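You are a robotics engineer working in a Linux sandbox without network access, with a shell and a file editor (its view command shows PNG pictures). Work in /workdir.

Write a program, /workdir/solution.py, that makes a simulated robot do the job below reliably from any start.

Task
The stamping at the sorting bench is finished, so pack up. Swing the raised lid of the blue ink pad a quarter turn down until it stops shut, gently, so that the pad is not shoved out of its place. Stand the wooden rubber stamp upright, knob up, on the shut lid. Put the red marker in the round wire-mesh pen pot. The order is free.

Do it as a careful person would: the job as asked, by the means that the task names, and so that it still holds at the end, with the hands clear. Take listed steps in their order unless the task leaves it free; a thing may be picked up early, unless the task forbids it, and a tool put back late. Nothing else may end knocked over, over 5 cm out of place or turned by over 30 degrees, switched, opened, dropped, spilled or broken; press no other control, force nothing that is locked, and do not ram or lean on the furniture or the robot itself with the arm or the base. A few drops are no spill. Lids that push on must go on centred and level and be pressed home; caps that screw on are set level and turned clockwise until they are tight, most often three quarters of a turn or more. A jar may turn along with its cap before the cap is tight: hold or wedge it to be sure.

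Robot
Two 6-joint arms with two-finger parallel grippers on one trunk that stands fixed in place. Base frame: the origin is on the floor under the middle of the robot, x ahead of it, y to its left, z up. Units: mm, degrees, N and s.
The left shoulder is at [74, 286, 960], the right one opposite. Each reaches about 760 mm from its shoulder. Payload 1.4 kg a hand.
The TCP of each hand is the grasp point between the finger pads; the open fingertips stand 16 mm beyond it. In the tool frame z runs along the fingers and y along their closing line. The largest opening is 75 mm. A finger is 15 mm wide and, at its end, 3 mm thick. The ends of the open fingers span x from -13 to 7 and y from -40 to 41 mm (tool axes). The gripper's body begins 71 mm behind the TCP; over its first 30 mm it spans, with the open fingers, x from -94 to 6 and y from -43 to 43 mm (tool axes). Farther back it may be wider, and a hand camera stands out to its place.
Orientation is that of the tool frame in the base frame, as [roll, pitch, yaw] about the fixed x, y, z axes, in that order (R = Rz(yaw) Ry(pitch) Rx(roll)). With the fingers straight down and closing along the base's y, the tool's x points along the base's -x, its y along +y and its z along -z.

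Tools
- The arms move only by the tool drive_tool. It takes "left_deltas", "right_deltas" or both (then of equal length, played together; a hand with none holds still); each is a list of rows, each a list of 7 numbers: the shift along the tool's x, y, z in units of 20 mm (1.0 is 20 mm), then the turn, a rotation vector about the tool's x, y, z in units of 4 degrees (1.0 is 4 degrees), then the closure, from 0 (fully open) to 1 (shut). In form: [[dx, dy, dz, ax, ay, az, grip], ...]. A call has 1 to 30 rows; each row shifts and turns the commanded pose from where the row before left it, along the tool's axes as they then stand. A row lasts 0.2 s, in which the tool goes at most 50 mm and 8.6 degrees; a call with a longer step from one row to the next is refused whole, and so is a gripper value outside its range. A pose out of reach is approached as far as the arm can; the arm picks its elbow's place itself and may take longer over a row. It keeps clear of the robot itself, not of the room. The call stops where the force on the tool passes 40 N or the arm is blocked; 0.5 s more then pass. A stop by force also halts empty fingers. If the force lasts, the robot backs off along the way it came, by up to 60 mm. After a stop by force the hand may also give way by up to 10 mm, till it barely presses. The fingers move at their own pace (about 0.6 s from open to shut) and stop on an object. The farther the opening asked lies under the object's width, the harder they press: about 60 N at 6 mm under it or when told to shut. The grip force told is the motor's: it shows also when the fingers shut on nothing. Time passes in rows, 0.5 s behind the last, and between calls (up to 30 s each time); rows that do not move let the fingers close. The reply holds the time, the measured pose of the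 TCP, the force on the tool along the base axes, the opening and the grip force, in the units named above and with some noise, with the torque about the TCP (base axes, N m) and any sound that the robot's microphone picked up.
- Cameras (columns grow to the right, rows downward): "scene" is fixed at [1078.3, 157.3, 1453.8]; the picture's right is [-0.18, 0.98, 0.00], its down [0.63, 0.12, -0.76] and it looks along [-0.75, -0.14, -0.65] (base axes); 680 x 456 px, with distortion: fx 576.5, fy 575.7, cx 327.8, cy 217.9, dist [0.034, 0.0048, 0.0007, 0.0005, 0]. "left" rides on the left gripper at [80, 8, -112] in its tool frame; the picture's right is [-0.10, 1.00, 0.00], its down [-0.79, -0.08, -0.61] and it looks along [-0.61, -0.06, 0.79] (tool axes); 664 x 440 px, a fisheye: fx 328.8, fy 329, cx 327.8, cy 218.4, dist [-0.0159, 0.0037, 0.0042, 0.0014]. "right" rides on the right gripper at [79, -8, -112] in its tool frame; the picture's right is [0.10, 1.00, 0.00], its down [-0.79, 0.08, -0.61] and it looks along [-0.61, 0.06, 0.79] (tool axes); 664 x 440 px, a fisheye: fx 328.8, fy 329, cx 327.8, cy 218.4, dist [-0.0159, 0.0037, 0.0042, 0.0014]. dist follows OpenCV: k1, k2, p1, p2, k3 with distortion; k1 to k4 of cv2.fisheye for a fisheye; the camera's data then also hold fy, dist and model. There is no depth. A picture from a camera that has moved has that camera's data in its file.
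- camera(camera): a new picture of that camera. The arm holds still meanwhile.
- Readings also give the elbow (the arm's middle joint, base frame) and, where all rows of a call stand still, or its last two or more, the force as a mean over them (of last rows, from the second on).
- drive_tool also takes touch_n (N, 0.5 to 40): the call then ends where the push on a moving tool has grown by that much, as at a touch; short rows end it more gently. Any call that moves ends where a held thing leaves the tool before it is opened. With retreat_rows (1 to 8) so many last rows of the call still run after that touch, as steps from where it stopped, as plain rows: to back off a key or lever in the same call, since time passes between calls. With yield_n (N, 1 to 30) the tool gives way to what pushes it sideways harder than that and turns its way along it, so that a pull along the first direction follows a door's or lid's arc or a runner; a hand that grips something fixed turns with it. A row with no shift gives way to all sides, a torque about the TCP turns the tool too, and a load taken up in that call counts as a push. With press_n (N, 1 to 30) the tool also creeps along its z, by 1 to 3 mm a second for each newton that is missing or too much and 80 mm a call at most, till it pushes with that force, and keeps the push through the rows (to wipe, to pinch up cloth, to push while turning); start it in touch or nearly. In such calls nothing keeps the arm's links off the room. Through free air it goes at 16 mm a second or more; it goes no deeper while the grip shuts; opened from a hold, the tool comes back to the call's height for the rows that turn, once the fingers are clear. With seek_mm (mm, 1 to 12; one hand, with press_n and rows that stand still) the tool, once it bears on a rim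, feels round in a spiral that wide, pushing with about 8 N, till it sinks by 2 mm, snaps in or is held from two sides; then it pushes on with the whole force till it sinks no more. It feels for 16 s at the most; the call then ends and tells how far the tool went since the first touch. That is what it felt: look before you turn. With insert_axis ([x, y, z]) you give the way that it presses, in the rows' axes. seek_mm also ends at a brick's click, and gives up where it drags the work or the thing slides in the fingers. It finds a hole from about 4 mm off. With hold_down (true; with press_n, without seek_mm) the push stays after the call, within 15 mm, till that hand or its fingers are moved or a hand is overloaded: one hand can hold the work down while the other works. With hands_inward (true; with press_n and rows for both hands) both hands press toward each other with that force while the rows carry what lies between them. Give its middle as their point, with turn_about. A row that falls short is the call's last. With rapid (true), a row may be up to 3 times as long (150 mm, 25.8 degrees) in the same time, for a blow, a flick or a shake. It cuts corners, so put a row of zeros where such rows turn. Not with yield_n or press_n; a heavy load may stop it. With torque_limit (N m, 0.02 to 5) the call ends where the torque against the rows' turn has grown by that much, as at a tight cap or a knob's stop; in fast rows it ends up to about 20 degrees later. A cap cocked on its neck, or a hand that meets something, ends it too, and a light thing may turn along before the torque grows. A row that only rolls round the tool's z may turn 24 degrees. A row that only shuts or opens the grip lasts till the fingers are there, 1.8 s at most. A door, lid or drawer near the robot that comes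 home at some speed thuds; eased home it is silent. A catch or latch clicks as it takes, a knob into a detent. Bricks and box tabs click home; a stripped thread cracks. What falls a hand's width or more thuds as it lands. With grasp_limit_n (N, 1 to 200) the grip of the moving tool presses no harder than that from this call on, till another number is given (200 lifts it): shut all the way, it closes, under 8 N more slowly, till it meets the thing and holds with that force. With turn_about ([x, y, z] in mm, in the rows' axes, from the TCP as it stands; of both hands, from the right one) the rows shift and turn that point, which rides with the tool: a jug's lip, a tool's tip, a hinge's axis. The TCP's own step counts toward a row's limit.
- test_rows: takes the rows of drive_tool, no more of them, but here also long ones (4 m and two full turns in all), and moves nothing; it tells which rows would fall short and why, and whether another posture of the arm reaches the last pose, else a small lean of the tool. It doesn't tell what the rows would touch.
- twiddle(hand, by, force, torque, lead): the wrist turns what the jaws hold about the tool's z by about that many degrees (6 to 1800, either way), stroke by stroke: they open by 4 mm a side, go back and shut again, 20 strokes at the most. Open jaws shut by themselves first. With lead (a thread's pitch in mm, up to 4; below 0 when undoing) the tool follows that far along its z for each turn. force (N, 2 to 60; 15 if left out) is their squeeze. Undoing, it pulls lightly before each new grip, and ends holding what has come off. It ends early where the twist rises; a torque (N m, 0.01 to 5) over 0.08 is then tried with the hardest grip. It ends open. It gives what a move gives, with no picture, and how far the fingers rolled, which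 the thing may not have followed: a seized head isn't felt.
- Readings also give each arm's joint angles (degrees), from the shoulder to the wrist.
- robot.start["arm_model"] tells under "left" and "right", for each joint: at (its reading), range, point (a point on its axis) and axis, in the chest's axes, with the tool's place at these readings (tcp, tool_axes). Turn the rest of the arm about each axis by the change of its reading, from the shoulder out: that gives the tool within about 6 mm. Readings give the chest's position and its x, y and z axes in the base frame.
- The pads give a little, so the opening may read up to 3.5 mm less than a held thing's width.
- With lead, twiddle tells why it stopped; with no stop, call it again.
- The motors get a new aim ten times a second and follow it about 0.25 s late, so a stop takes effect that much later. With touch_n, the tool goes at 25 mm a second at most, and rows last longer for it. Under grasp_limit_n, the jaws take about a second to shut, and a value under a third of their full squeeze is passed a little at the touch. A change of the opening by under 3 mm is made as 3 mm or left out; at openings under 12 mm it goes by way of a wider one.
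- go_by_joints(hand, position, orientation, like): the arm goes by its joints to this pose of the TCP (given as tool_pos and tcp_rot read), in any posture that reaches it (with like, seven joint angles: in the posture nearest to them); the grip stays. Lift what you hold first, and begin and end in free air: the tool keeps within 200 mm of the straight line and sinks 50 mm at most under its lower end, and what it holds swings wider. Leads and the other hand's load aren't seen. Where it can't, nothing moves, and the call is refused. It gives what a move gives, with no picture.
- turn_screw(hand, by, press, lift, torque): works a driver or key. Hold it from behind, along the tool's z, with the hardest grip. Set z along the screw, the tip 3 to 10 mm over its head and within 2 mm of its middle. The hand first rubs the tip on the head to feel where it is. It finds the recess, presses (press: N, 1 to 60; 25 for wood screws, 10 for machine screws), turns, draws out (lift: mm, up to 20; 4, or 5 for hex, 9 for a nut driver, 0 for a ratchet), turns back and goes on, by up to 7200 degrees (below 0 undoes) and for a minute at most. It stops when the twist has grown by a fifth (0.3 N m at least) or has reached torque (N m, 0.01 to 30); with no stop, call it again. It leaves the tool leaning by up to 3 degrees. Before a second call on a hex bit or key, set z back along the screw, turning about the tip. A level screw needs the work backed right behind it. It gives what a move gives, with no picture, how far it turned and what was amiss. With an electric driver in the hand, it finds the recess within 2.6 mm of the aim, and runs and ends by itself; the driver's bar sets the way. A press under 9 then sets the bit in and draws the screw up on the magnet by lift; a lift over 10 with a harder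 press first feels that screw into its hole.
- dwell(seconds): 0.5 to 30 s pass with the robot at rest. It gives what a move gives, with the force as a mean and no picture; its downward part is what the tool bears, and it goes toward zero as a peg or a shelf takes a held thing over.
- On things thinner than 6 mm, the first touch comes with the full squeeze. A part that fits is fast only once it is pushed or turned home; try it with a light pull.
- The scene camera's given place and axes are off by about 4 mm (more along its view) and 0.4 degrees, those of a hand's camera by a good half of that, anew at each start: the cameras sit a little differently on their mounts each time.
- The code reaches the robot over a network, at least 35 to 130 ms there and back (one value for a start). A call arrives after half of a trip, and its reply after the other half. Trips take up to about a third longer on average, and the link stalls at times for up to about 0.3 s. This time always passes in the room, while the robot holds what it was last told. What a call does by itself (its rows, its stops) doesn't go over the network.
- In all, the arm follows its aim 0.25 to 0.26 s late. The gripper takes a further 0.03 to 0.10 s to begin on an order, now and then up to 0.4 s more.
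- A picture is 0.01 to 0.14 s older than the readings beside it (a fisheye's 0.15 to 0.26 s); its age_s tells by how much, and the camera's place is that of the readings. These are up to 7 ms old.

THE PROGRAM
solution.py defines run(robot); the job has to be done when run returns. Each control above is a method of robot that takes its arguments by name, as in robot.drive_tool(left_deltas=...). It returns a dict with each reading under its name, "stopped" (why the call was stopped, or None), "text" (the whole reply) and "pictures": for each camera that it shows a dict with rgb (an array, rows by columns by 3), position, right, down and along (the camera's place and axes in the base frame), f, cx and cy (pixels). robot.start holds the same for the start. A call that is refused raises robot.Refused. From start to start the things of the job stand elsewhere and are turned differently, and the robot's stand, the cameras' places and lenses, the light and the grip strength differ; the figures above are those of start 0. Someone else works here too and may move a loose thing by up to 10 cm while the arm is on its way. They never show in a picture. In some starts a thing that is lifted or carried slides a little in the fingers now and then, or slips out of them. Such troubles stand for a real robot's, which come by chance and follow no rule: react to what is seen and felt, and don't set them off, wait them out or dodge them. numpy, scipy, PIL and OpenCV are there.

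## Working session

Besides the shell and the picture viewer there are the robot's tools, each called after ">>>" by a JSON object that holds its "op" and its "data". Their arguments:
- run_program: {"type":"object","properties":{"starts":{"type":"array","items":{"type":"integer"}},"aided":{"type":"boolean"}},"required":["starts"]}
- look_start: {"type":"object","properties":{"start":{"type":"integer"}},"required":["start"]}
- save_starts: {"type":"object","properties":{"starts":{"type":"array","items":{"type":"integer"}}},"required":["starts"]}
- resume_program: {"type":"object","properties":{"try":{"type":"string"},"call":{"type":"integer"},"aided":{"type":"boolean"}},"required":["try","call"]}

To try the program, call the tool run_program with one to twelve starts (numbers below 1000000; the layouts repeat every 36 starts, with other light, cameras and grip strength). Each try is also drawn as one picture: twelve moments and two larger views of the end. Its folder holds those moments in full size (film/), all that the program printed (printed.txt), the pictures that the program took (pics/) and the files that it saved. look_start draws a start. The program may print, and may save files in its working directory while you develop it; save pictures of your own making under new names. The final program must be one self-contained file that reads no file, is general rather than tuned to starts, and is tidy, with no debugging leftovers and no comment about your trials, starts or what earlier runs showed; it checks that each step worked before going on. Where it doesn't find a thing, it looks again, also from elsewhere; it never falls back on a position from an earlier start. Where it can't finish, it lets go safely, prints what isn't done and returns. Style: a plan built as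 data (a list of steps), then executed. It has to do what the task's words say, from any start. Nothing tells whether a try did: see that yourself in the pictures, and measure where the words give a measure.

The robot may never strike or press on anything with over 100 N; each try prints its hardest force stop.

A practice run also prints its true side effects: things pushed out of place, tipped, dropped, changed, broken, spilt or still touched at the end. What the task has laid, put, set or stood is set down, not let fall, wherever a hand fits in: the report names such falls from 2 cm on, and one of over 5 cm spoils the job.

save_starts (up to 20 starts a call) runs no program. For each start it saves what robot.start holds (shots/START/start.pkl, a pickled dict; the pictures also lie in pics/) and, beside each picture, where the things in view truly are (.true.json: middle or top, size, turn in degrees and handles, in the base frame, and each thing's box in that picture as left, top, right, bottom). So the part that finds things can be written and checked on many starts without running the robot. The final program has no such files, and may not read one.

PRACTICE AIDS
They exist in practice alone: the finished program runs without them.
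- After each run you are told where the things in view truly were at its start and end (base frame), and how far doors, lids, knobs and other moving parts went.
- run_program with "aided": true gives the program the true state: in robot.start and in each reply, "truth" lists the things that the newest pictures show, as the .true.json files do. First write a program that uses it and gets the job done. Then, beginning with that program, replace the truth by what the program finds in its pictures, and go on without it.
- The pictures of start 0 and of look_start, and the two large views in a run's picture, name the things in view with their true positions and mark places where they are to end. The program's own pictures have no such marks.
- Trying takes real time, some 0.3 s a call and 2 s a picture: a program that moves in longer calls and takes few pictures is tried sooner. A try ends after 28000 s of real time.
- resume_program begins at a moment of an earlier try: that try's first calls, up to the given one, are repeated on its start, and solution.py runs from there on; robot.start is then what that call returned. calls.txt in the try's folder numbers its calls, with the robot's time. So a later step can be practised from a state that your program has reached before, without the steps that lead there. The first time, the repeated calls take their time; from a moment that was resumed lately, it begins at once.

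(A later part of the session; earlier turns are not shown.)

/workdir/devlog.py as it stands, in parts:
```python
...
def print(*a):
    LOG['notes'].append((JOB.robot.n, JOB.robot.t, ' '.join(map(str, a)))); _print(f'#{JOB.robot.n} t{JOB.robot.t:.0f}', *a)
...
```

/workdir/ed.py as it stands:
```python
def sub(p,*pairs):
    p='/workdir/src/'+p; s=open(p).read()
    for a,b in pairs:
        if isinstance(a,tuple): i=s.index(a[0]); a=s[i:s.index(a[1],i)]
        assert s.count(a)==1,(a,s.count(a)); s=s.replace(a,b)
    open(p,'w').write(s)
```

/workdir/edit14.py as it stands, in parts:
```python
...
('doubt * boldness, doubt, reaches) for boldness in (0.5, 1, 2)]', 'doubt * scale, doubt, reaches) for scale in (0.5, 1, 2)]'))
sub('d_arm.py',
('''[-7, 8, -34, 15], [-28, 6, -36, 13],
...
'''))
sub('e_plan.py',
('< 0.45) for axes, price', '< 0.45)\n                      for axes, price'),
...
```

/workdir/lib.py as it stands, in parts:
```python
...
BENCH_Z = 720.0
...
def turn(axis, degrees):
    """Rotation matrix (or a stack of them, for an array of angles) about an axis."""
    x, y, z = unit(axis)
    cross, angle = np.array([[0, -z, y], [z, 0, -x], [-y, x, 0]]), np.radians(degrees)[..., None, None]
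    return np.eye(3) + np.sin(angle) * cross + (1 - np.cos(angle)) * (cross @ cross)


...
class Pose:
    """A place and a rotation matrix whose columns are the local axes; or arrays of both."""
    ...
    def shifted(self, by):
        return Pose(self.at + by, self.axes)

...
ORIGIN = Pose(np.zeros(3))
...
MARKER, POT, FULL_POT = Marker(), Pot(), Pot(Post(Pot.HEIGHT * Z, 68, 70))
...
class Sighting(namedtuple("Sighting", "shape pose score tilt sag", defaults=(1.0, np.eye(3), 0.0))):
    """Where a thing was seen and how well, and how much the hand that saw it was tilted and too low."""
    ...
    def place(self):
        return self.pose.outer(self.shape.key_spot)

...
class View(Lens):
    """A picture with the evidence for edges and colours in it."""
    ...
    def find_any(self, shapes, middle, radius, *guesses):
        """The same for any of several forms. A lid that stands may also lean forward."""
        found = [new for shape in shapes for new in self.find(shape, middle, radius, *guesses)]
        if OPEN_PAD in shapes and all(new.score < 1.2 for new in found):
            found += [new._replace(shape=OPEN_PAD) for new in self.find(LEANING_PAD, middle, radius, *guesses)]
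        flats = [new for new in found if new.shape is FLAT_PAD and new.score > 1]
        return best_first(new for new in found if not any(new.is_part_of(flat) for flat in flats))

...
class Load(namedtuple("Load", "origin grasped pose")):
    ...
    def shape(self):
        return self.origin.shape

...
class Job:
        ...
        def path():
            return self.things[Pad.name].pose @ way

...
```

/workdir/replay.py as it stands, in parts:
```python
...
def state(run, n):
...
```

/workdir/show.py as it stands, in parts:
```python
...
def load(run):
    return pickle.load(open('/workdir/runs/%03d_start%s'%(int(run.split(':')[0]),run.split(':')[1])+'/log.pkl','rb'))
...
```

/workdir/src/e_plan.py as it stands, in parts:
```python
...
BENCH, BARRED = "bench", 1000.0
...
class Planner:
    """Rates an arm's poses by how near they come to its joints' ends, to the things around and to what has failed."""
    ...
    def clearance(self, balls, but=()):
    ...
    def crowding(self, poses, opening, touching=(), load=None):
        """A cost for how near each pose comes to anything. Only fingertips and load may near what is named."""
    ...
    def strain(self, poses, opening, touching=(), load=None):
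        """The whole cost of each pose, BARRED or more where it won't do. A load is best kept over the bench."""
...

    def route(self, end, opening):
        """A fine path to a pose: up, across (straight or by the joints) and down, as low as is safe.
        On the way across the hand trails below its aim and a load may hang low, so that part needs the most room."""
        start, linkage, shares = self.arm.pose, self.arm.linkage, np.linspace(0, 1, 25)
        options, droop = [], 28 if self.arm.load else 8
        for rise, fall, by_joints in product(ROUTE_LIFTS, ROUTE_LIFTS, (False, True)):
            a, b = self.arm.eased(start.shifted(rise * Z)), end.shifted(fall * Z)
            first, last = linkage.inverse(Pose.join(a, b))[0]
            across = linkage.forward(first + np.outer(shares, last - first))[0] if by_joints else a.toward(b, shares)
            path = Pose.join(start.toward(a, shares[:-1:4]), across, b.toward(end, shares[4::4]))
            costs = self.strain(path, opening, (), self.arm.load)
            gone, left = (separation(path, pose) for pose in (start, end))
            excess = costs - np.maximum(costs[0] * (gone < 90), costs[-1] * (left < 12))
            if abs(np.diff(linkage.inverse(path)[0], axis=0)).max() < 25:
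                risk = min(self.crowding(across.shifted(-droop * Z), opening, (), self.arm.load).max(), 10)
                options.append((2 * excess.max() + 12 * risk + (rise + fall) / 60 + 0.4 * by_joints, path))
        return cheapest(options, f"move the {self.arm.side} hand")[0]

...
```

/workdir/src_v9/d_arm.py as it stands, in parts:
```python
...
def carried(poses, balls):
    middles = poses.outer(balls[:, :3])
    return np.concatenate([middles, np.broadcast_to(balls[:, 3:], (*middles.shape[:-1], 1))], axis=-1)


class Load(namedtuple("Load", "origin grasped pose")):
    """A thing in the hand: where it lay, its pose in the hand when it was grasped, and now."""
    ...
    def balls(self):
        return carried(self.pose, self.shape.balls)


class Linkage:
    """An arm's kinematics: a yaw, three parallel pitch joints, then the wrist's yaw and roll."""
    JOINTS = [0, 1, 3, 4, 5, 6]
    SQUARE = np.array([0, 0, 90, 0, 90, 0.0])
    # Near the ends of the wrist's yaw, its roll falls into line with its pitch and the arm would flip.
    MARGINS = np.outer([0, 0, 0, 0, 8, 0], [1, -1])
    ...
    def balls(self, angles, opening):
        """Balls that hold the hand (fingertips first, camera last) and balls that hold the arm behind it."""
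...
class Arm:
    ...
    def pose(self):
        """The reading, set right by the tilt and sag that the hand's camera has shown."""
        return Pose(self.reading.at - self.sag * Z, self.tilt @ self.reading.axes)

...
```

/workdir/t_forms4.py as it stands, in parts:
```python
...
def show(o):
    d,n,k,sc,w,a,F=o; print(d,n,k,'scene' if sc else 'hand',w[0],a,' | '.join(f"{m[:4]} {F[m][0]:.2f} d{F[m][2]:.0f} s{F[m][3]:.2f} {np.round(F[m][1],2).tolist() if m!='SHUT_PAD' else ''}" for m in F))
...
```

>>> {"op": "run_program", "data": {"starts": [136,137,138,139,140,141,142,143,144,145,146,147]}}

```text
start 136: the program ran to its end; ended at 288 s after 142 calls; force stops 0; side effects: none; picture: runs/099_start136/film.png
truly, at the start (base frame, mm): ink pad lid middle [645.0, -215.0, 764.0], turned to 86.2 degrees (shut 0.0, open 180.0); rubber stamp middle [531.0, -203.0, 759.0], turned 162.0 degrees; ink pad middle [642.0, -254.0, 726.0], turned -5.0 degrees; red marker middle [565.0, 5.0, 727.0], turned -90.0 degrees; pen pot middle [578.0, 188.0, 769.0], turned 123.0 degrees
truly, at the end (base frame, mm): ink pad lid middle [641.0, -254.0, 733.0], turned to -0.0 degrees (shut 0.0, open 180.0); rubber stamp middle [647.0, -252.0, 775.0], turned 159.0 degrees; ink pad middle [641.0, -254.0, 726.0], turned -5.0 degrees; red marker middle [573.0, 205.0, 803.0], turned 73.0 degrees; pen pot middle [578.0, 188.0, 769.0], turned 123.0 degrees
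truly, parts that move: ink pad lid turns from 0 (shut) to 180 (open) degrees: 86.2 at the start, -0 to 86.2 on the way, -0 at the end; large catalogue cover turns from 0 (shut) to 178 (open) degrees: -0 at the start, -0 to -0 on the way, -0 at the end
All done.

start 137: the program ran to its end; ended at 350 s after 197 calls; force stops 0; side effects: none; picture: runs/099_start137/film.png
truly, at the start (base frame, mm): ink pad lid middle [448.0, -245.0, 764.0], turned to 85.0 degrees (shut 0.0, open 180.0); rubber stamp middle [352.0, -193.0, 759.0], turned -131.0 degrees; ink pad middle [483.0, -227.0, 726.0], turned 117.0 degrees; red marker middle [515.0, 55.0, 727.0], turned -90.0 degrees; pen pot middle [517.0, 140.0, 769.0], turned -131.0 degrees; marker cap middle [581.0, 55.0, 727.0], turned -90.0 degrees
truly, at the end (base frame, mm): ink pad lid middle [485.0, -227.0, 733.0], turned to -0.0 degrees (shut 0.0, open 180.0); rubber stamp middle [487.0, -228.0, 775.0], turned 118.0 degrees; ink pad middle [485.0, -227.0, 726.0], turned 117.0 degrees; red marker middle [499.0, 144.0, 803.0], turned -115.0 degrees; pen pot middle [517.0, 140.0, 769.0], turned -131.0 degrees
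truly, parts that move: ink pad lid turns from 0 (shut) to 180 (open) degrees: 85 at the start, -0 to 85 on the way, -0 at the end; large catalogue cover turns from 0 (shut) to 178 (open) degrees: -0 at the start, -0 to -0 on the way, -0 at the end
setback: the left arm stopped short: the red marker slipped out
setback: the marker is not in the pot
setback: there is no free way to set the red marker down
setback: the pen pot is not where it was
All done.

start 138: the program ran to its end; ended at 257 s after 135 calls; force stops 0; side effects: none; picture: runs/099_start138/film.png
truly, at the start (base frame, mm): ink pad lid middle [588.0, -59.0, 764.0], turned to 85.0 degrees (shut 0.0, open 180.0); rubber stamp middle [349.0, -77.0, 759.0], turned -38.0 degrees; ink pad middle [571.0, -94.0, 726.0], turned -26.0 degrees; red marker middle [515.0, 55.0, 727.0], turned -90.0 degrees; pen pot middle [421.0, 152.0, 769.0], turned -63.0 degrees; marker cap middle [581.0, 55.0, 727.0], turned -90.0 degrees
truly, at the end (base frame, mm): ink pad lid middle [572.0, -95.0, 733.0], turned to -0.0 degrees (shut 0.0, open 180.0); rubber stamp middle [574.0, -94.0, 775.0], turned 5.0 degrees; ink pad middle [572.0, -95.0, 726.0], turned -26.0 degrees; red marker middle [433.0, 165.0, 803.0], turned 62.0 degrees; pen pot middle [421.0, 152.0, 769.0], turned -63.0 degrees
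truly, parts that move: ink pad lid turns from 0 (shut) to 180 (open) degrees: 85 at the start, -0 to 85 on the way, -0 at the end
All done.

start 139: the program ran to its end; ended at 287 s after 150 calls; force stops 0; side effects: none; picture: runs/099_start139/film.png
truly, at the start (base frame, mm): ink pad lid middle [569.0, -226.0, 764.0], turned to 85.0 degrees (shut 0.0, open 180.0); rubber stamp middle [371.0, -265.0, 759.0], turned 0.0 degrees; ink pad middle [537.0, -204.0, 726.0], turned -125.0 degrees; red marker middle [515.0, 55.0, 727.0], turned -90.0 degrees; pen pot middle [486.0, 292.0, 769.0], turned -129.0 degrees; marker cap middle [581.0, 55.0, 727.0], turned -90.0 degrees
truly, at the end (base frame, mm): ink pad lid middle [537.0, -204.0, 733.0], turned to -0.0 degrees (shut 0.0, open 180.0); rubber stamp middle [539.0, -207.0, 775.0], turned 55.0 degrees; ink pad middle [537.0, -204.0, 726.0], turned -125.0 degrees; red marker middle [474.0, 279.0, 803.0], turned 47.0 degrees; pen pot middle [486.0, 292.0, 769.0], turned -129.0 degrees; marker cap middle [497.0, 308.0, 746.0], turned 47.0 degrees
truly, parts that move: ink pad lid turns from 0 (shut) to 180 (open) degrees: 85 at the start, -0 to 85 on the way, -0 at the end; large catalogue cover turns from 0 (shut) to 178 (open) degrees: -0 at the start, -0 to -0 on the way, -0 at the end
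All done.

start 140: the program ran to its end; ended at 293 s after 151 calls; force stops 0; side effects: none; picture: runs/099_start140/film.png
truly, at the start (base frame, mm): ink pad lid middle [563.0, -52.0, 764.0], turned to 85.0 degrees (shut 0.0, open 180.0); rubber stamp middle [329.0, -319.0, 759.0], turned 82.0 degrees; ink pad middle [570.0, -90.0, 726.0], turned 10.0 degrees; red marker middle [515.0, 55.0, 727.0], turned -90.0 degrees; pen pot middle [494.0, 213.0, 769.0], turned 12.0 degrees; marker cap middle [581.0, 55.0, 727.0], turned -90.0 degrees
truly, at the end (base frame, mm): ink pad lid middle [570.0, -90.0, 733.0], turned to -0.0 degrees (shut 0.0, open 180.0); rubber stamp middle [573.0, -86.0, 775.0], turned -170.0 degrees; ink pad middle [570.0, -90.0, 726.0], turned 10.0 degrees; red marker middle [477.0, 194.0, 811.0], turned 67.0 degrees; pen pot middle [494.0, 213.0, 769.0], turned 12.0 degrees
truly, parts that move: ink pad lid turns from 0 (shut) to 180 (open) degrees: 85 at the start, -0 to 85 on the way, -0 at the end; large catalogue cover turns from 0 (shut) to 178 (open) degrees: -0 at the start, -0 to -0 on the way, -0 at the end
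All done.

start 141: the program ran to its end; ended at 258 s after 140 calls; force stops 0; side effects: none; picture: runs/099_start141/film.png
truly, at the start (base frame, mm): ink pad lid middle [430.0, -164.0, 764.0], turned to 85.0 degrees (shut 0.0, open 180.0); rubber stamp middle [419.0, -333.0, 759.0], turned 10.0 degrees; ink pad middle [445.0, -128.0, 726.0], turned 157.0 degrees; red marker middle [515.0, 5.0, 727.0], turned -90.0 degrees; pen pot middle [502.0, 137.0, 769.0], turned 18.0 degrees; marker cap middle [581.0, 5.0, 727.0], turned -90.0 degrees
truly, at the end (base frame, mm): ink pad lid middle [445.0, -128.0, 733.0], turned to -0.0 degrees (shut 0.0, open 180.0); rubber stamp middle [443.0, -124.0, 775.0], turned 7.0 degrees; ink pad middle [445.0, -128.0, 726.0], turned 157.0 degrees; red marker middle [490.0, 123.0, 803.0], turned -30.0 degrees; pen pot middle [502.0, 137.0, 769.0], turned 18.0 degrees
truly, parts that move: ink pad lid turns from 0 (shut) to 180 (open) degrees: 85 at the start, -0 to 85 on the way, -0 at the end
All done.

start 142: the program ran to its end; ended at 277 s after 149 calls; force stops 0; side effects: none; picture: runs/099_start142/film.png
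truly, at the start (base frame, mm): ink pad lid middle [416.0, -78.0, 764.0], turned to 85.0 degrees (shut 0.0, open 180.0); rubber stamp middle [453.0, -222.0, 759.0], turned 15.0 degrees; ink pad middle [423.0, -39.0, 726.0], turned 170.0 degrees; red marker middle [465.0, 105.0, 727.0], turned -90.0 degrees; pen pot middle [299.0, 128.0, 769.0], turned -152.0 degrees; marker cap middle [532.0, 105.0, 727.0], turned -90.0 degrees
truly, at the end (base frame, mm): ink pad lid middle [424.0, -38.0, 733.0], turned to -0.0 degrees (shut 0.0, open 180.0); rubber stamp middle [421.0, -36.0, 775.0], turned 6.0 degrees; ink pad middle [424.0, -38.0, 726.0], turned 170.0 degrees; red marker middle [299.0, 109.0, 803.0], turned -108.0 degrees; pen pot middle [299.0, 128.0, 769.0], turned -152.0 degrees
truly, parts that move: ink pad lid turns from 0 (shut) to 180 (open) degrees: 85 at the start, -0 to 85 on the way, -0 at the end; large catalogue cover turns from 0 (shut) to 178 (open) degrees: -0 at the start, -0 to -0 on the way, -0 at the end
All done.

start 143: the program ran to its end; ended at 320 s after 172 calls; force stops 0; side effects: none; picture: runs/099_start143/film.png
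truly, at the start (base frame, mm): ink pad lid middle [520.0, 8.0, 764.0], turned to 85.0 degrees (shut 0.0, open 180.0); rubber stamp middle [443.0, -224.0, 759.0], turned 66.0 degrees; ink pad middle [513.0, -30.0, 726.0], turned -11.0 degrees; red marker middle [465.0, 105.0, 727.0], turned -90.0 degrees; pen pot middle [478.0, 209.0, 769.0], turned 136.0 degrees; marker cap middle [532.0, 105.0, 727.0], turned -90.0 degrees
truly, at the end (base frame, mm): ink pad lid middle [425.0, -27.0, 733.0], turned to -0.0 degrees (shut 0.0, open 180.0); rubber stamp middle [427.0, -28.0, 775.0], turned 155.0 degrees; ink pad middle [425.0, -27.0, 726.0], turned -26.0 degrees; red marker middle [480.0, 214.0, 814.0], turned -66.0 degrees; pen pot middle [478.0, 209.0, 769.0], turned 136.0 degrees
truly, parts that move: ink pad lid turns from 0 (shut) to 180 (open) degrees: 85 at the start, -0 to 87.9 on the way, -0 at the end; large catalogue cover turns from 0 (shut) to 178 (open) degrees: -0 at the start, -0 to -0 on the way, -0 at the end
setback: the ink pad has been moved
setback: the lid is not seen to be shut
All done.

start 144: the program ran to its end; ended at 261 s after 141 calls; force stops 0; side effects: none; picture: runs/099_start144/film.png
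truly, at the start (base frame, mm): ink pad lid middle [424.0, -157.0, 764.0], turned to 85.0 degrees (shut 0.0, open 180.0); rubber stamp middle [567.0, -231.0, 759.0], turned 124.0 degrees; ink pad middle [463.0, -162.0, 726.0], turned 83.0 degrees; red marker middle [565.0, 55.0, 727.0], turned -90.0 degrees; pen pot middle [427.0, 309.0, 769.0], turned -148.0 degrees
truly, at the end (base frame, mm): ink pad lid middle [466.0, -162.0, 733.0], turned to -0.0 degrees (shut 0.0, open 180.0); rubber stamp middle [469.0, -162.0, 775.0], turned 83.0 degrees; ink pad middle [466.0, -162.0, 726.0], turned 83.0 degrees; red marker middle [425.0, 327.0, 803.0], turned 89.0 degrees; pen pot middle [427.0, 309.0, 769.0], turned -148.0 degrees; marker cap middle [432.0, 292.0, 746.0], turned 89.0 degrees
truly, parts that move: ink pad lid turns from 0 (shut) to 180 (open) degrees: 85 at the start, -0 to 85 on the way, -0 at the end; large catalogue cover turns from 0 (shut) to 178 (open) degrees: -0 at the start, -0 to -0 on the way, -0 at the end
All done.

start 145: the program ran to its end; ended at 276 s after 146 calls; force stops 0; side effects: pen pot was pushed out of place; picture: runs/099_start145/film.png
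truly, at the start (base frame, mm): ink pad lid middle [550.0, -60.0, 764.0], turned to 85.0 degrees (shut 0.0, open 180.0); rubber stamp middle [424.0, -219.0, 759.0], turned -111.0 degrees; ink pad middle [544.0, -98.0, 726.0], turned -9.0 degrees; red marker middle [565.0, 5.0, 727.0], turned -90.0 degrees; pen pot middle [436.0, 238.0, 769.0], turned 91.0 degrees
truly, at the end (base frame, mm): ink pad lid middle [544.0, -98.0, 733.0], turned to -0.0 degrees (shut 0.0, open 180.0); rubber stamp middle [548.0, -99.0, 775.0], turned -6.0 degrees; ink pad middle [544.0, -98.0, 726.0], turned -9.0 degrees; red marker middle [408.0, 287.0, 803.0], turned 127.0 degrees; pen pot middle [419.0, 301.0, 769.0], turned 73.0 degrees; marker cap middle [433.0, 314.0, 746.0], turned 127.0 degrees
truly, parts that move: ink pad lid turns from 0 (shut) to 180 (open) degrees: 85 at the start, -0 to 85 on the way, -0 at the end
All done.

start 146: the program ran to its end; ended at 277 s after 150 calls; force stops 0; side effects: none; picture: runs/099_start146/film.png
truly, at the start (base frame, mm): ink pad lid middle [618.0, -80.0, 764.0], turned to 85.0 degrees (shut 0.0, open 180.0); rubber stamp middle [430.0, -339.0, 759.0], turned -74.0 degrees; ink pad middle [601.0, -45.0, 726.0], turned -154.0 degrees; red marker middle [565.0, 55.0, 727.0], turned -90.0 degrees; pen pot middle [436.0, 207.0, 769.0], turned -167.0 degrees; marker cap middle [631.0, 55.0, 727.0], turned -90.0 degrees
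truly, at the end (base frame, mm): ink pad lid middle [601.0, -45.0, 733.0], turned to -0.0 degrees (shut 0.0, open 180.0); rubber stamp middle [605.0, -42.0, 775.0], turned 26.0 degrees; ink pad middle [601.0, -45.0, 726.0], turned -154.0 degrees; red marker middle [442.0, 202.0, 814.0], turned -47.0 degrees; pen pot middle [436.0, 207.0, 769.0], turned -167.0 degrees
truly, parts that move: ink pad lid turns from 0 (shut) to 180 (open) degrees: 85 at the start, -0 to 85 on the way, -0 at the end
All done.

start 147: the program ran to its end; ended at 287 s after 152 calls; force stops 0; side effects: none; picture: runs/099_start147/film.png
truly, at the start (base frame, mm): ink pad lid middle [422.0, -2.0, 764.0], turned to 85.0 degrees (shut 0.0, open 180.0); rubber stamp middle [354.0, -43.0, 759.0], turned -63.0 degrees; ink pad middle [459.0, -14.0, 726.0], turned 72.0 degrees; red marker middle [465.0, 105.0, 727.0], turned -90.0 degrees; pen pot middle [518.0, 249.0, 769.0], turned 79.0 degrees; marker cap middle [532.0, 105.0, 727.0], turned -90.0 degrees
truly, at the end (base frame, mm): ink pad lid middle [459.0, -14.0, 733.0], turned to -0.0 degrees (shut 0.0, open 180.0); rubber stamp middle [457.0, -17.0, 775.0], turned 56.0 degrees; ink pad middle [459.0, -14.0, 726.0], turned 72.0 degrees; red marker middle [515.0, 223.0, 811.0], turned -66.0 degrees; pen pot middle [518.0, 249.0, 769.0], turned 79.0 degrees
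truly, parts that move: ink pad lid turns from 0 (shut) to 180 (open) degrees: 85 at the start, -0 to 85 on the way, -0 at the end
All done.
```

View /workdir/runs/099_start145/film.png

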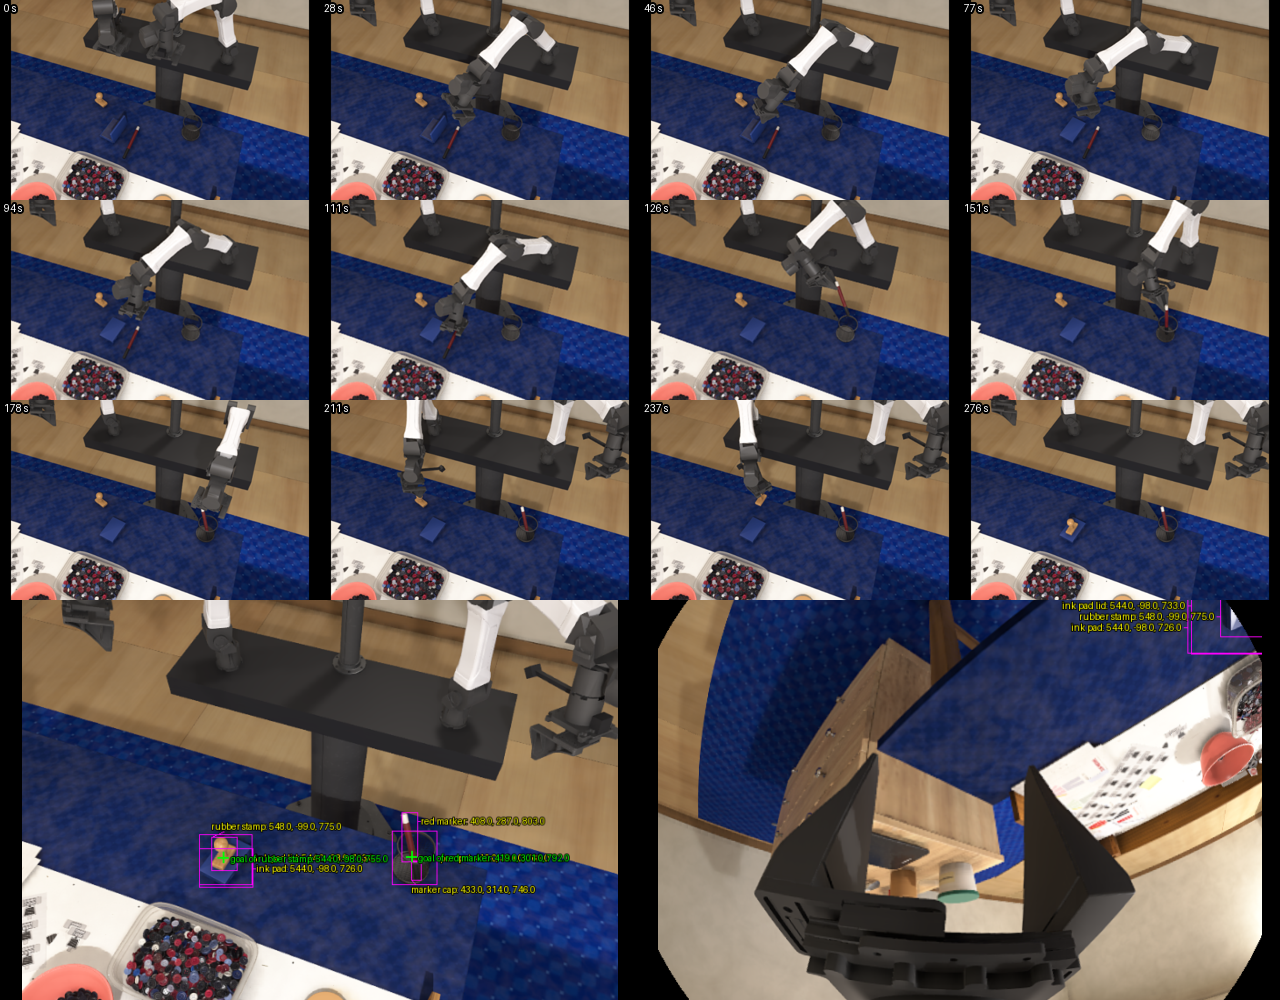

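```bash
cd /workdir && export OMP_NUM_THREADS=1 OPENBLAS_NUM_THREADS=1 && cat > t_pics3.py <<'E'
"""track the pot in the scene pictures of an unlogged run"""
from show import *
import json
run=sys.argv[1]; d=f'runs/{run}/pics/'
def picture(f):
    p=json.load(open(f[:-4]+'.json')); p['rgb']=cv2.imread(f)[:,:,::-1].copy(); return p
at=[*map(float,sys.argv[2:4]),720]
for f in sorted(glob.glob(d+'*_scene.png')):
    v=View(picture(f)); r=v.find_any([POT],at,90)[:1]
    print(f[-13:-10],[(x.place[:2].round().tolist(),round(x.score,1)) for x in r if x.score>0.5],end='; ')
E
python t_pics3.py 099_start145 430 270; echo; awk '{printf "%s %s %s | ", $1,$2,substr($4,1,3)} END{print ""}' runs/099_start145/calls.txt | cut -c1-2600; ls runs/099_start145/pics | grep png | tr '\n' ' '; ls runs/099_start145/film
```

```text
000 [([425.0, 242.0], 2.0)]; 004 [([424.0, 241.0], 2.1)]; 007 [([425.0, 241.0], 2.0)]; 011 [([425.0, 241.0], 2.0)]; 016 [([422.0, 242.0], 1.9)]; 021 [([425.0, 241.0], 1.9)]; 030 [([424.0, 241.0], 2.2)]; 032 [([424.0, 241.0], 2.2)]; 034 [([424.0, 241.0], 2.1)]; 037 [([424.0, 241.0], 2.1)]; 042 [([424.0, 242.0], 2.1)]; 045 [([423.0, 240.0], 2.0)]; 059 [([423.0, 241.0], 2.0)]; 064 [([424.0, 241.0], 2.1)]; 068 [([408.0, 304.0], 2.4)]; 071 [([407.0, 304.0], 2.0)]; 102 [([408.0, 305.0], 1.7)]; 111 [([408.0, 304.0], 1.5)]; 113 [([407.0, 305.0], 1.5)]; 118 [([407.0, 305.0], 1.7)]; 124 [([408.0, 306.0], 1.7)]; 128 [([407.0, 306.0], 1.6)]; 133 [([407.0, 306.0], 1.6)]; 137 [([406.0, 306.0], 1.6)]; 140 [([406.0, 305.0], 1.6)]; 143 [([408.0, 306.0], 1.7)]; 156 [([407.0, 305.0], 1.6)]; 
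1 6.7 dri | 2 10.5 dri | 3 10.6 cam | 4 28.2 dri | 5 28.3 cam | 6 29.4 cam | 7 35.8 dri | 8 35.9 cam | 9 37.4 cam | 10 44.5 dri | 11 46.0 dri | 12 46.0 cam | 13 47.5 cam | 14 53.5 dri | 15 54.3 dri | 16 54.4 cam | 17 55.7 cam | 18 67.8 dri | 19 68.5 dri | 20 69.3 dri | 21 70.1 dri | 22 70.9 dri | 23 72.6 dri | 24 72.7 cam | 25 77.0 dri | 26 77.0 cam | 27 78.3 cam | 28 82.9 cam | 29 88.9 dri | 30 89.0 cam | 31 90.5 cam | 32 94.2 dri | 33 96.1 dri | 34 96.2 cam | 35 97.7 cam | 36 100.1 dri | 37 100.2 cam | 38 101.8 cam | 39 103.8 dri | 40 104.8 dri | 41 105.6 dri | 42 106.4 dri | 43 107.1 dri | 44 107.9 dri | 45 108.7 dri | 46 109.5 dri | 47 110.3 dri | 48 111.4 dri | 49 111.5 cam | 50 112.6 cam | 51 115.8 dri | 52 118.0 dri | 53 118.0 cam | 54 126.4 dri | 55 128.8 dri | 56 128.9 cam | 57 130.1 cam | 58 134.7 dri | 59 134.8 cam | 60 136.0 cam | 61 137.8 dri | 62 138.8 dri | 63 139.8 dri | 64 140.8 dri | 65 141.8 dri | 66 142.7 dri | 67 143.7 dri | 68 144.7 dri | 69 145.7 dri | 70 146.8 dri | 71 147.9 dri | 72 148.8 dri | 73 149.8 dri | 74 150.8 dri | 75 151.6 dri | 76 152.4 dri | 77 153.2 dri | 78 153.9 dri | 79 154.7 dri | 80 155.5 dri | 81 156.3 dri | 82 157.1 dri | 83 157.8 dri | 84 158.6 dri | 85 159.4 dri | 86 160.6 dri | 87 160.6 cam | 88 161.8 cam | 89 164.0 dri | 90 165.9 dri | 91 167.9 dri | 92 169.3 dri | 93 176.5 dri | 94 177.9 dri | 95 178.0 cam | 96 179.3 cam | 97 180.6 cam | 98 187.1 dri | 99 194.2 dri | 100 197.1 dri | 101 197.2 cam | 102 198.4 cam | 103 201.2 dri | 104 208.3 dri | 105 210.9 dri | 106 211.0 cam | 107 212.3 cam | 108 214.7 dri | 109 215.4 dri | 110 215.5 cam | 111 216.9 cam | 112 219.1 dri | 113 219.9 dri | 114 220.9 dri | 115 220.9 cam | 116 222.2 cam | 117 225.7 dri | 118 227.9 dri | 119 227.9 cam | 120 236.3 dri | 121 237.1 dri | 122 237.2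 cam | 123 238.0 cam | 124 243.6 dri | 125 243.7 cam | 126 244.7 cam | 127 247.3 dri | 128 248.3 dri | 129 249.3 dri | 130 250.0 dri | 131 250.8 dri | 132 251.6 dri | 133 252.4 dri | 134 253.1 dri | 135 253.9 dri | 136 254.9 dri | 137 256.1 dri | 138 256.1 cam | 139 257.0 cam | 140 260.1 dri | 141 261.9 dri | 142 263.8 dri | 143 265.2 dri | 144 268.5 dri | 145 268.6 cam | 146 276.0 dri | 
000_left.png 000_right.png 000_scene.png 004_scene.png 007_scene.png 008_left.png 011_scene.png 012_left.png 016_scene.png 017_left.png 021_scene.png 022_left.png 030_scene.png 032_scene.png 033_left.png 034_scene.png 037_scene.png 038_left.png 042_scene.png 043_left.png 045_scene.png 046_left.png 059_scene.png 060_left.png 064_scene.png 068_scene.png 069_left.png 071_scene.png 072_left.png 102_scene.png 103_left.png 111_scene.png 112_left.png 113_scene.png 118_scene.png 119_right.png 124_scene.png 125_right.png 128_scene.png 129_right.png 133_scene.png 134_right.png 137_scene.png 140_scene.png 141_right.png 143_scene.png 144_right.png 156_scene.png 157_right.png 163_right.png 00_0s.png
01_28s.png
02_46s.png
03_77s.png
04_94s.png
05_111s.png
06_126s.png
07_151s.png
08_178s.png
09_211s.png
10_237s.png
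11_276s.png
```

```bash
cd /workdir && python - <<'E'
import cv2, numpy as np
d='runs/099_start145/'
ims=[cv2.imread(d+f) for f in ['pics/064_scene.png','film/06_126s.png','pics/068_scene.png']]
print([i.shape for i in ims])
row=np.hstack([cv2.resize(cv2.resize(i,(680,456))[40:360,200:520],None,fx=1.45,fy=1.45,interpolation=cv2.INTER_CUBIC) for i in ims])
h=[cv2.imread(d+f) for f in ['pics/060_left.png','pics/069_left.png']]
h=np.hstack(h); h=cv2.resize(h,(row.shape[1],int(h.shape[0]*row.shape[1]/h.shape[1])))
out=np.vstack([row,h]); cv2.imwrite('v/s.png',np.clip(255*(out/255.)**0.75,0,255).astype(np.uint8))
E
```

```text
[(456, 680, 3), (400, 640, 3), (456, 680, 3)]
```

View /workdir/v/s.png

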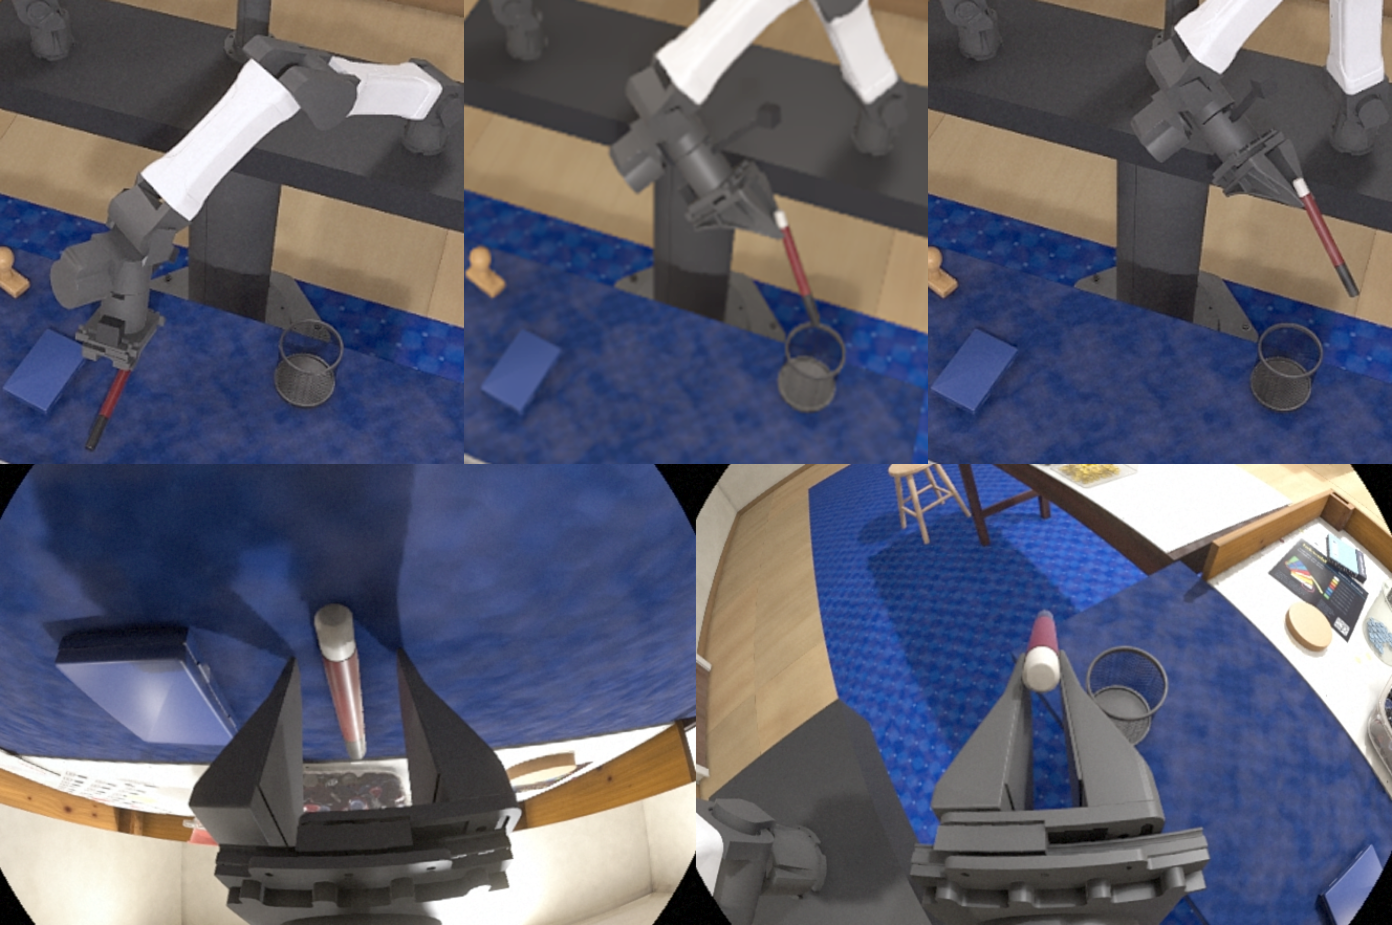

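```bash
cd /workdir && cat t_route.py; cat replay.py; grep -n "class Marker" -A22 src/b_shapes.py; grep -n "balls" src/b_shapes.py; ls -d runs/09[3-6]_* | wc -l
```

```text
"""Replans every logged travel; tells the least gaps away from the ends."""
from replay import *
import glob, functools, replay, show
replay.load = functools.lru_cache(2)(show.load)
def gaps_of(pl, path, opening):
    arm=pl.arm; angles,slack=arm.linkage.inverse(arm.as_read(path))
    hand,links=arm.linkage.balls(angles,opening); held=(arm.load.shape.name,) if arm.load else ()
    g=[pl.clearance(hand,held), pl.clearance(links[:,4:],held)]
    g.append(pl.clearance(carried(path,arm.load.balls),held) if arm.load else g[0]*0+999)
    return np.array(g), slack
out=[]
for pre in sys.argv[2:]:
  for d in sorted(glob.glob(f'runs/{pre}_start*')):
    run=pre+':'+d.split('start')[1]
    try: L=replay.load(run)
    except Exception: continue
    ms=L['moves']; i=0
    while i<len(ms):
        if ms[i]['where'][-1:]!=['travel']: i+=1; continue
        j=i
        while ms[j]['rows']==30 and j+1<len(ms) and ms[j+1]['where']==ms[i]['where'] and ms[j+1]['n']==ms[j]['n']+1: j+=1
        try:
            job=state(run, ms[i]['n']-1) if i else None
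        except AttributeError:
            job=None
        if job is None: i=j+1; continue
        arm=job.arm=[a for a in job.arms if a.side==ms[i]['side']][0]
        e=([e for e in L['views'] if e['n']>ms[i]['n']-1]+L['views'][-1:])[0]
        if arm.load: arm.load=arm.load._replace(origin=arm.load.origin._replace(pose=arm.pose@arm.load.pose))
        end=Pose(*ms[j]['aim']); end=Pose(end.at-arm.sag*Z, arm.tilt@end.axes)
        opening=max(ms[j]['w'],arm.width)
        pl=Planner(arm, job.things)
        try:
            path=pl.route(end,opening)
            g,slack=gaps_of(pl,path,opening)
            gone,left=(separation(path,p) for p in (arm.pose,end))
            gm=g.min(0); 
            allowed=np.minimum(np.where(gone<90,gm[0],99),np.where(np.hypot(*(path.at-end.at)[:,:2].T)<1,gm[-1],99))
            k=np.argmin(np.where(gm<allowed-1,gm,999))
            out.append((run,ms[i]['n'],'/'.join(ms[i]['where'][-3:]),bool(arm.load),gm[k] if gm[k]<allowed[k]-1 else 99,g[:,k].argmin(),gm[0],gm[-1],slack.min(),path.at[:,2].max()-max(path.at[0,2],path.at[-1,2])))
        except Setback as s: out.append((run,ms[i]['n'],'none',bool(arm.load),-1,0,0,0,0,0))
        i=j+1
pickle.dump(out,open(f'v/route_{sys.argv[1]}.pkl','wb'))
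for ld in (0,1):
    o_=[o for o in out if o[3]==ld]; g=np.array([o[4] for o in o_]); print('load',ld,len(o_), [(t,int((g<t).sum())) for t in (12,20,24,28,35,45)], 'slack<4', sum(o[8]<4 for o in o_),'slack<8', sum(o[8]<8 for o in o_),'mean rise',np.mean([o[9] for o in o_]).round())
for o in sorted(out,key=lambda o:o[4])[:10]: print(*[round(x,1) if isinstance(x,float) else x for x in o])
"""state(RUN:START, n): a Job as it stood after call n"""
from show import *
class Fake:
    def __init__(s, i): s.start = pickle.load(open(f'/workdir/shots/{i%36}/start.pkl','rb')); s.Refused = ValueError
def state(run, n):
    L = load(run); job = Job(Fake(int(run.split(':')[1])))
    e = ([e for e in L['views'] if e['n'] > n] + L['views'][-1:])[0]
    for k, s in e['things'].items(): job.things[k] = sg(s)
    for a in job.arms:
        d = e['arms'][a.side]; a.tilt, a.sag, a.reading, a.width, a.angles = d['tilt'], d['sag'], Pose(*d['reading']), d['width'], d['angles']
        if d['load']: a.load = Load(Sighting(getattr(lib, d['load'][0]), ORIGIN), Pose(*d['load'][2]), Pose(*d['load'][1]))
        ms = [m for m in L['moves'] if m['side'] == a.side and m['n'] <= n]
        if ms:
            m = ms[-1]; a.read({f'{a.side}_tcp_rot': m['rot'], f'{a.side}_tool_pos': m['pos'], f'{a.side}_joint angles': m['q'], f'{a.side}_gripper_width': m['w'], f'{a.side}_contact_force': m['F']}); a.aim = Pose(*m['aim']); job.last = a if m['n'] == n else getattr(job, 'last', a)
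    job.arm = job.last
    return job
157:class Marker:
158-    """The marker: origin at the white end, z along it to the cap's end."""
159-    name = "red marker"
160-    LENGTH, RADIUS, BARREL = 164.5, 7.0, (20.0, 118.5)
161-    rest = Pose(np.array([-LENGTH / 2, 0, RADIUS]), turn(Y, 90))
162-    key_spot, key_colour, span, yaws, fair = LENGTH / 2 * Z, RED, LENGTH / 2, np.arange(0, 360, 5.0), 0.38
163-    solids = [Post((0, 0, 0), RADIUS + 1, LENGTH)]
164-    balls = np.array([[0, 0, z, 8] for z in np.linspace(7, LENGTH - 7, 12)])
165-
166-    def template(self, eye, step):
167-        side = unit(np.cross(Z, eye))
168-        front = np.cross(side, Z) * self.RADIUS
169-
170-        def along(low, high, offsets, gap):
171-            return np.array([z * Z + offset * side for z in spaced(low, high, gap) for offset in offsets])
172-
173-        sides = along(2, self.LENGTH - 2, (-self.RADIUS, self.RADIUS), 3 * step)
174-        bands = [z * Z + front + offset * side for z in self.BARREL for offset in (-2, 2)]
175-        ends = [z * Z + front * np.sign((eye[2] - z) * (1 if z else -1)) * -0.8 for z in (0, self.LENGTH)]
176-        tangents = [Z] * len(sides) + [side] * (len(bands) + len(ends))
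177-        return Template(np.vstack([sides, bands, ends]), np.array(tangents), *painted(
178-            (WHITE, along(2, 14, (-2, 2), 6) + front), (RED, along(*self.BARREL, (-4, 4), 17) + 0.8 * front),
179-            (GREY, along(122, self.LENGTH, (-3, 3), 14) + 0.9 * front), (CLOTH, along(0, self.LENGTH, (-14, 14), 55))))
97:    balls = np.array(list(product([-48, -24, 0, 24, 48], [-29, 0, 29], [5], [9])), float)
141:    balls = np.array([[0, 0, 60.5, 17], [0, 0, 36, 12], *product([-22, 0, 22], [-7, 7], [10], [10])], float)
164:    balls = np.array([[0, 0, z, 8] for z in np.linspace(7, LENGTH - 7, 12)])
37
```

```bash
cd /workdir && export OMP_NUM_THREADS=1 OPENBLAS_NUM_THREADS=1 && rm -rf src_v10 && cp -r src src_v10 && cat > edit15.py <<'E'
from ed import sub
sub('d_arm.py', ('''        return carried(self.pose, self.shape.balls)

''', '''        return carried(self.pose, self.shape.balls)

    def sweep(self, down):
        """Balls that hold it all the way, were it to pivot between the fingers until it hangs in a given direction."""
        swing = np.angle((down @ [1j, 0, 1]) / (self.balls.mean(0) @ [1j, 0, 1, 0]), deg=True)
        return carried(Pose(np.zeros(3), turn(Y, np.linspace(0, swing, 7))), self.balls).reshape(-1, 4)

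'''))
sub('e_plan.py', ('''    def route(self, end, opening):
        """A fine path to a pose: up, across (straight or by the joints) and down, as low as is safe.
        On the way across the hand trails below its aim and a load may hang low, so that part needs the most room."""
        start, linkage, shares = self.arm.pose, self.arm.linkage, np.linspace(0, 1, 25)
        options, droop = [], 28 if self.arm.load else 8
''', '''    def hazard(self, across, opening):
        """A cost for what may be brushed in passing: the hand trails below its aim, and a load may sag or pivot."""
        load = self.arm.load
        cost = min(self.crowding(across.shifted(-(20 if load else 8) * Z), opening, (), load).max(), 10)
        if load:
            gaps = self.clearance(carried(across, load.sweep(-self.arm.pose.axes[2])), (BENCH, load.shape.name))
            cost += np.square(max(25 - gaps.min(), 0) / 25)
        return cost

    def route(self, end, opening):
        """A fine path to a pose: up, across (straight or by the joints) and down, as low as is safe."""
        start, linkage, shares, options = self.arm.pose, self.arm.linkage, np.linspace(0, 1, 25), []
'''), ('''                risk = min(self.crowding(across.shifted(-droop * Z), opening, (), self.arm.load).max(), 10)
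                options.append((2 * excess.max() + 12 * risk + (rise + fall) / 60 + 0.4 * by_joints, path))
''', '''                risk = 2 * excess.max() + 12 * self.hazard(across, opening)
                options.append((risk + (rise + fall) / 60 + 0.4 * by_joints, path))
'''))
E
python edit15.py && sed -i 's/-(20 if load else 8) \* Z/-(28 if load else 8) * Z/' src/e_plan.py && ./build.sh && cat > t_swing.py <<'E'
"""Replans the logged travels with a load, without and with the sweep; tells the least gaps of the sweep."""
from replay import *
import glob, functools, replay, show, time
replay.load = functools.lru_cache(2)(show.load)
new_hazard = Planner.hazard
def old_hazard(self, across, opening):
    return min(self.crowding(across.shifted(-(28 if self.arm.load else 8) * Z), opening, (), self.arm.load).max(), 10)
out=[]
for pre in sys.argv[1:]:
  for d in sorted(glob.glob(f'runs/{pre}_start*')):
    run=pre+':'+d.split('start')[1]
    try: L=replay.load(run)
    except Exception: continue
    ms=L['moves']; i=1
    while i<len(ms):
        if ms[i]['where'][-1:]!=['travel'] or 'set_down' not in ms[i]['where']: i+=1; continue
        j=i
        while ms[j]['rows']==30 and j+1<len(ms) and ms[j+1]['where']==ms[i]['where'] and ms[j+1]['n']==ms[j]['n']+1: j+=1
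        job=state(run, ms[i]['n']-1)
        arm=job.arm=[a for a in job.arms if a.side==ms[i]['side']][0]
        e=[e for e in L['views'] if e['n']<ms[i]['n']][-1]; ld=e['arms'][arm.side]['load']
        if not ld: i=j+1; continue
        arm.load=Load(Sighting(getattr(lib, ld[0]), ORIGIN), Pose(*ld[2]), Pose(*ld[1]))
        arm.load=arm.load._replace(origin=arm.load.origin._replace(pose=arm.pose@arm.load.pose))
        job.things.pop(arm.load.shape.name,None)
        end=Pose(*ms[j]['aim']); end=Pose(end.at-arm.sag*Z, arm.tilt@end.axes)
        pl=Planner(arm, job.things); row=[run,ms[i]['n'],ld[0],'face' in ms[i]['where']]
        try:
            for h in (old_hazard,new_hazard):
                Planner.hazard=h; t=time.time(); path=pl.route(end,arm.width); t=time.time()-t
                g=pl.clearance(carried(path,arm.load.sweep(-arm.pose.axes[2])),(BENCH,))
                far=np.hypot(*(path.at-path.at[0])[:,:2].T)>15; far&=np.hypot(*(path.at-path.at[-1])[:,:2].T)>5
                low=carried(path,arm.load.balls)[...,2].mean(-1)-BENCH_Z
                row+=[g[far].min() if far.any() else 99, low[6:-6].mean(), low.max(), pl.strain(path,arm.width,(),arm.load)[6:-6].max(), t]
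            out.append(row)
        except Setback as s: print(row, s)
        i=j+1
pickle.dump(out,open('v/swing.pkl','wb'))
for name in ('MARKER','STAMP'):
  for face in (True,False):
    a=np.array([o[4:] for o in out if o[2]==name and o[3]==face])
    if len(a):
      for k,tag in ((0,'old'),(5,'new')): print(name,face,len(a),tag,[(t,int((a[:,k]<t).sum())) for t in (-10,0,10,20)],'height',a[:,k+1].mean().round(),'top',a[:,k+2].mean().round(),'strain',a[:,k+3].mean().round(1),a[:,k+3].max().round(1),'t',a[:,k+4].mean().round(2))
for o in sorted(out,key=lambda o:o[9])[:8]: print(*[round(x,1) if isinstance(x,float) else x for x in o])
E
time python t_swing.py 093 095 096
```

```text
MARKER True 36 old [(-10, 0), (0, 10), (10, 11), (20, 14)] height 158.0 top 214.0 strain 3.4 13.0 t 0.43
MARKER True 36 new [(-10, 0), (0, 1), (10, 6), (20, 11)] height 171.0 top 218.0 strain 3.6 13.0 t 0.51
MARKER False 36 old [(-10, 0), (0, 0), (10, 0), (20, 0)] height 234.0 top 255.0 strain 1.0 4.2 t 0.44
MARKER False 36 new [(-10, 0), (0, 0), (10, 0), (20, 0)] height 234.0 top 255.0 strain 1.0 4.2 t 0.51
STAMP True 36 old [(-10, 0), (0, 0), (10, 0), (20, 0)] height 91.0 top 99.0 strain 0.0 0.6 t 0.39
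STAMP True 36 new [(-10, 0), (0, 0), (10, 0), (20, 0)] height 91.0 top 99.0 strain 0.0 0.6 t 0.44
STAMP False 36 old [(-10, 0), (0, 0), (10, 0), (20, 1)] height 98.0 top 111.0 strain 0.4 4.6 t 0.39
STAMP False 36 new [(-10, 0), (0, 0), (10, 0), (20, 0)] height 99.0 top 111.0 strain 0.4 4.6 t 0.43
095:3011 61 MARKER True -7.8 218.3 259.2 8.1 0.4 -7.8 218.3 259.2 8.1 0.5
095:3018 58 MARKER True -8.0 202.1 258.3 4.9 0.4 0.2 225.5 258.2 4.9 0.4
093:3000 54 MARKER True -4.1 221.5 259.2 4.3 0.4 2.8 243.1 299.2 7.2 0.5
096:3025 56 MARKER True -8.0 135.6 204.3 5.9 0.4 5.6 183.4 204.4 5.9 0.4
096:3030 197 MARKER True -8.0 138.7 204.2 4.3 0.4 6.2 201.2 206.8 4.3 0.5
096:3012 127 MARKER True -8.0 133.3 204.2 2.8 0.4 9.9 195.8 259.2 3.3 0.4
096:3024 58 MARKER True -8.0 133.7 204.2 6.3 0.5 10.1 181.2 229.2 7.5 0.6
095:3017 105 MARKER True 13.7 222.8 259.3 6.4 0.4 13.7 222.8 259.3 6.4 0.5
real	2m13.578s
user	2m11.728s
sys	0m0.771s
```

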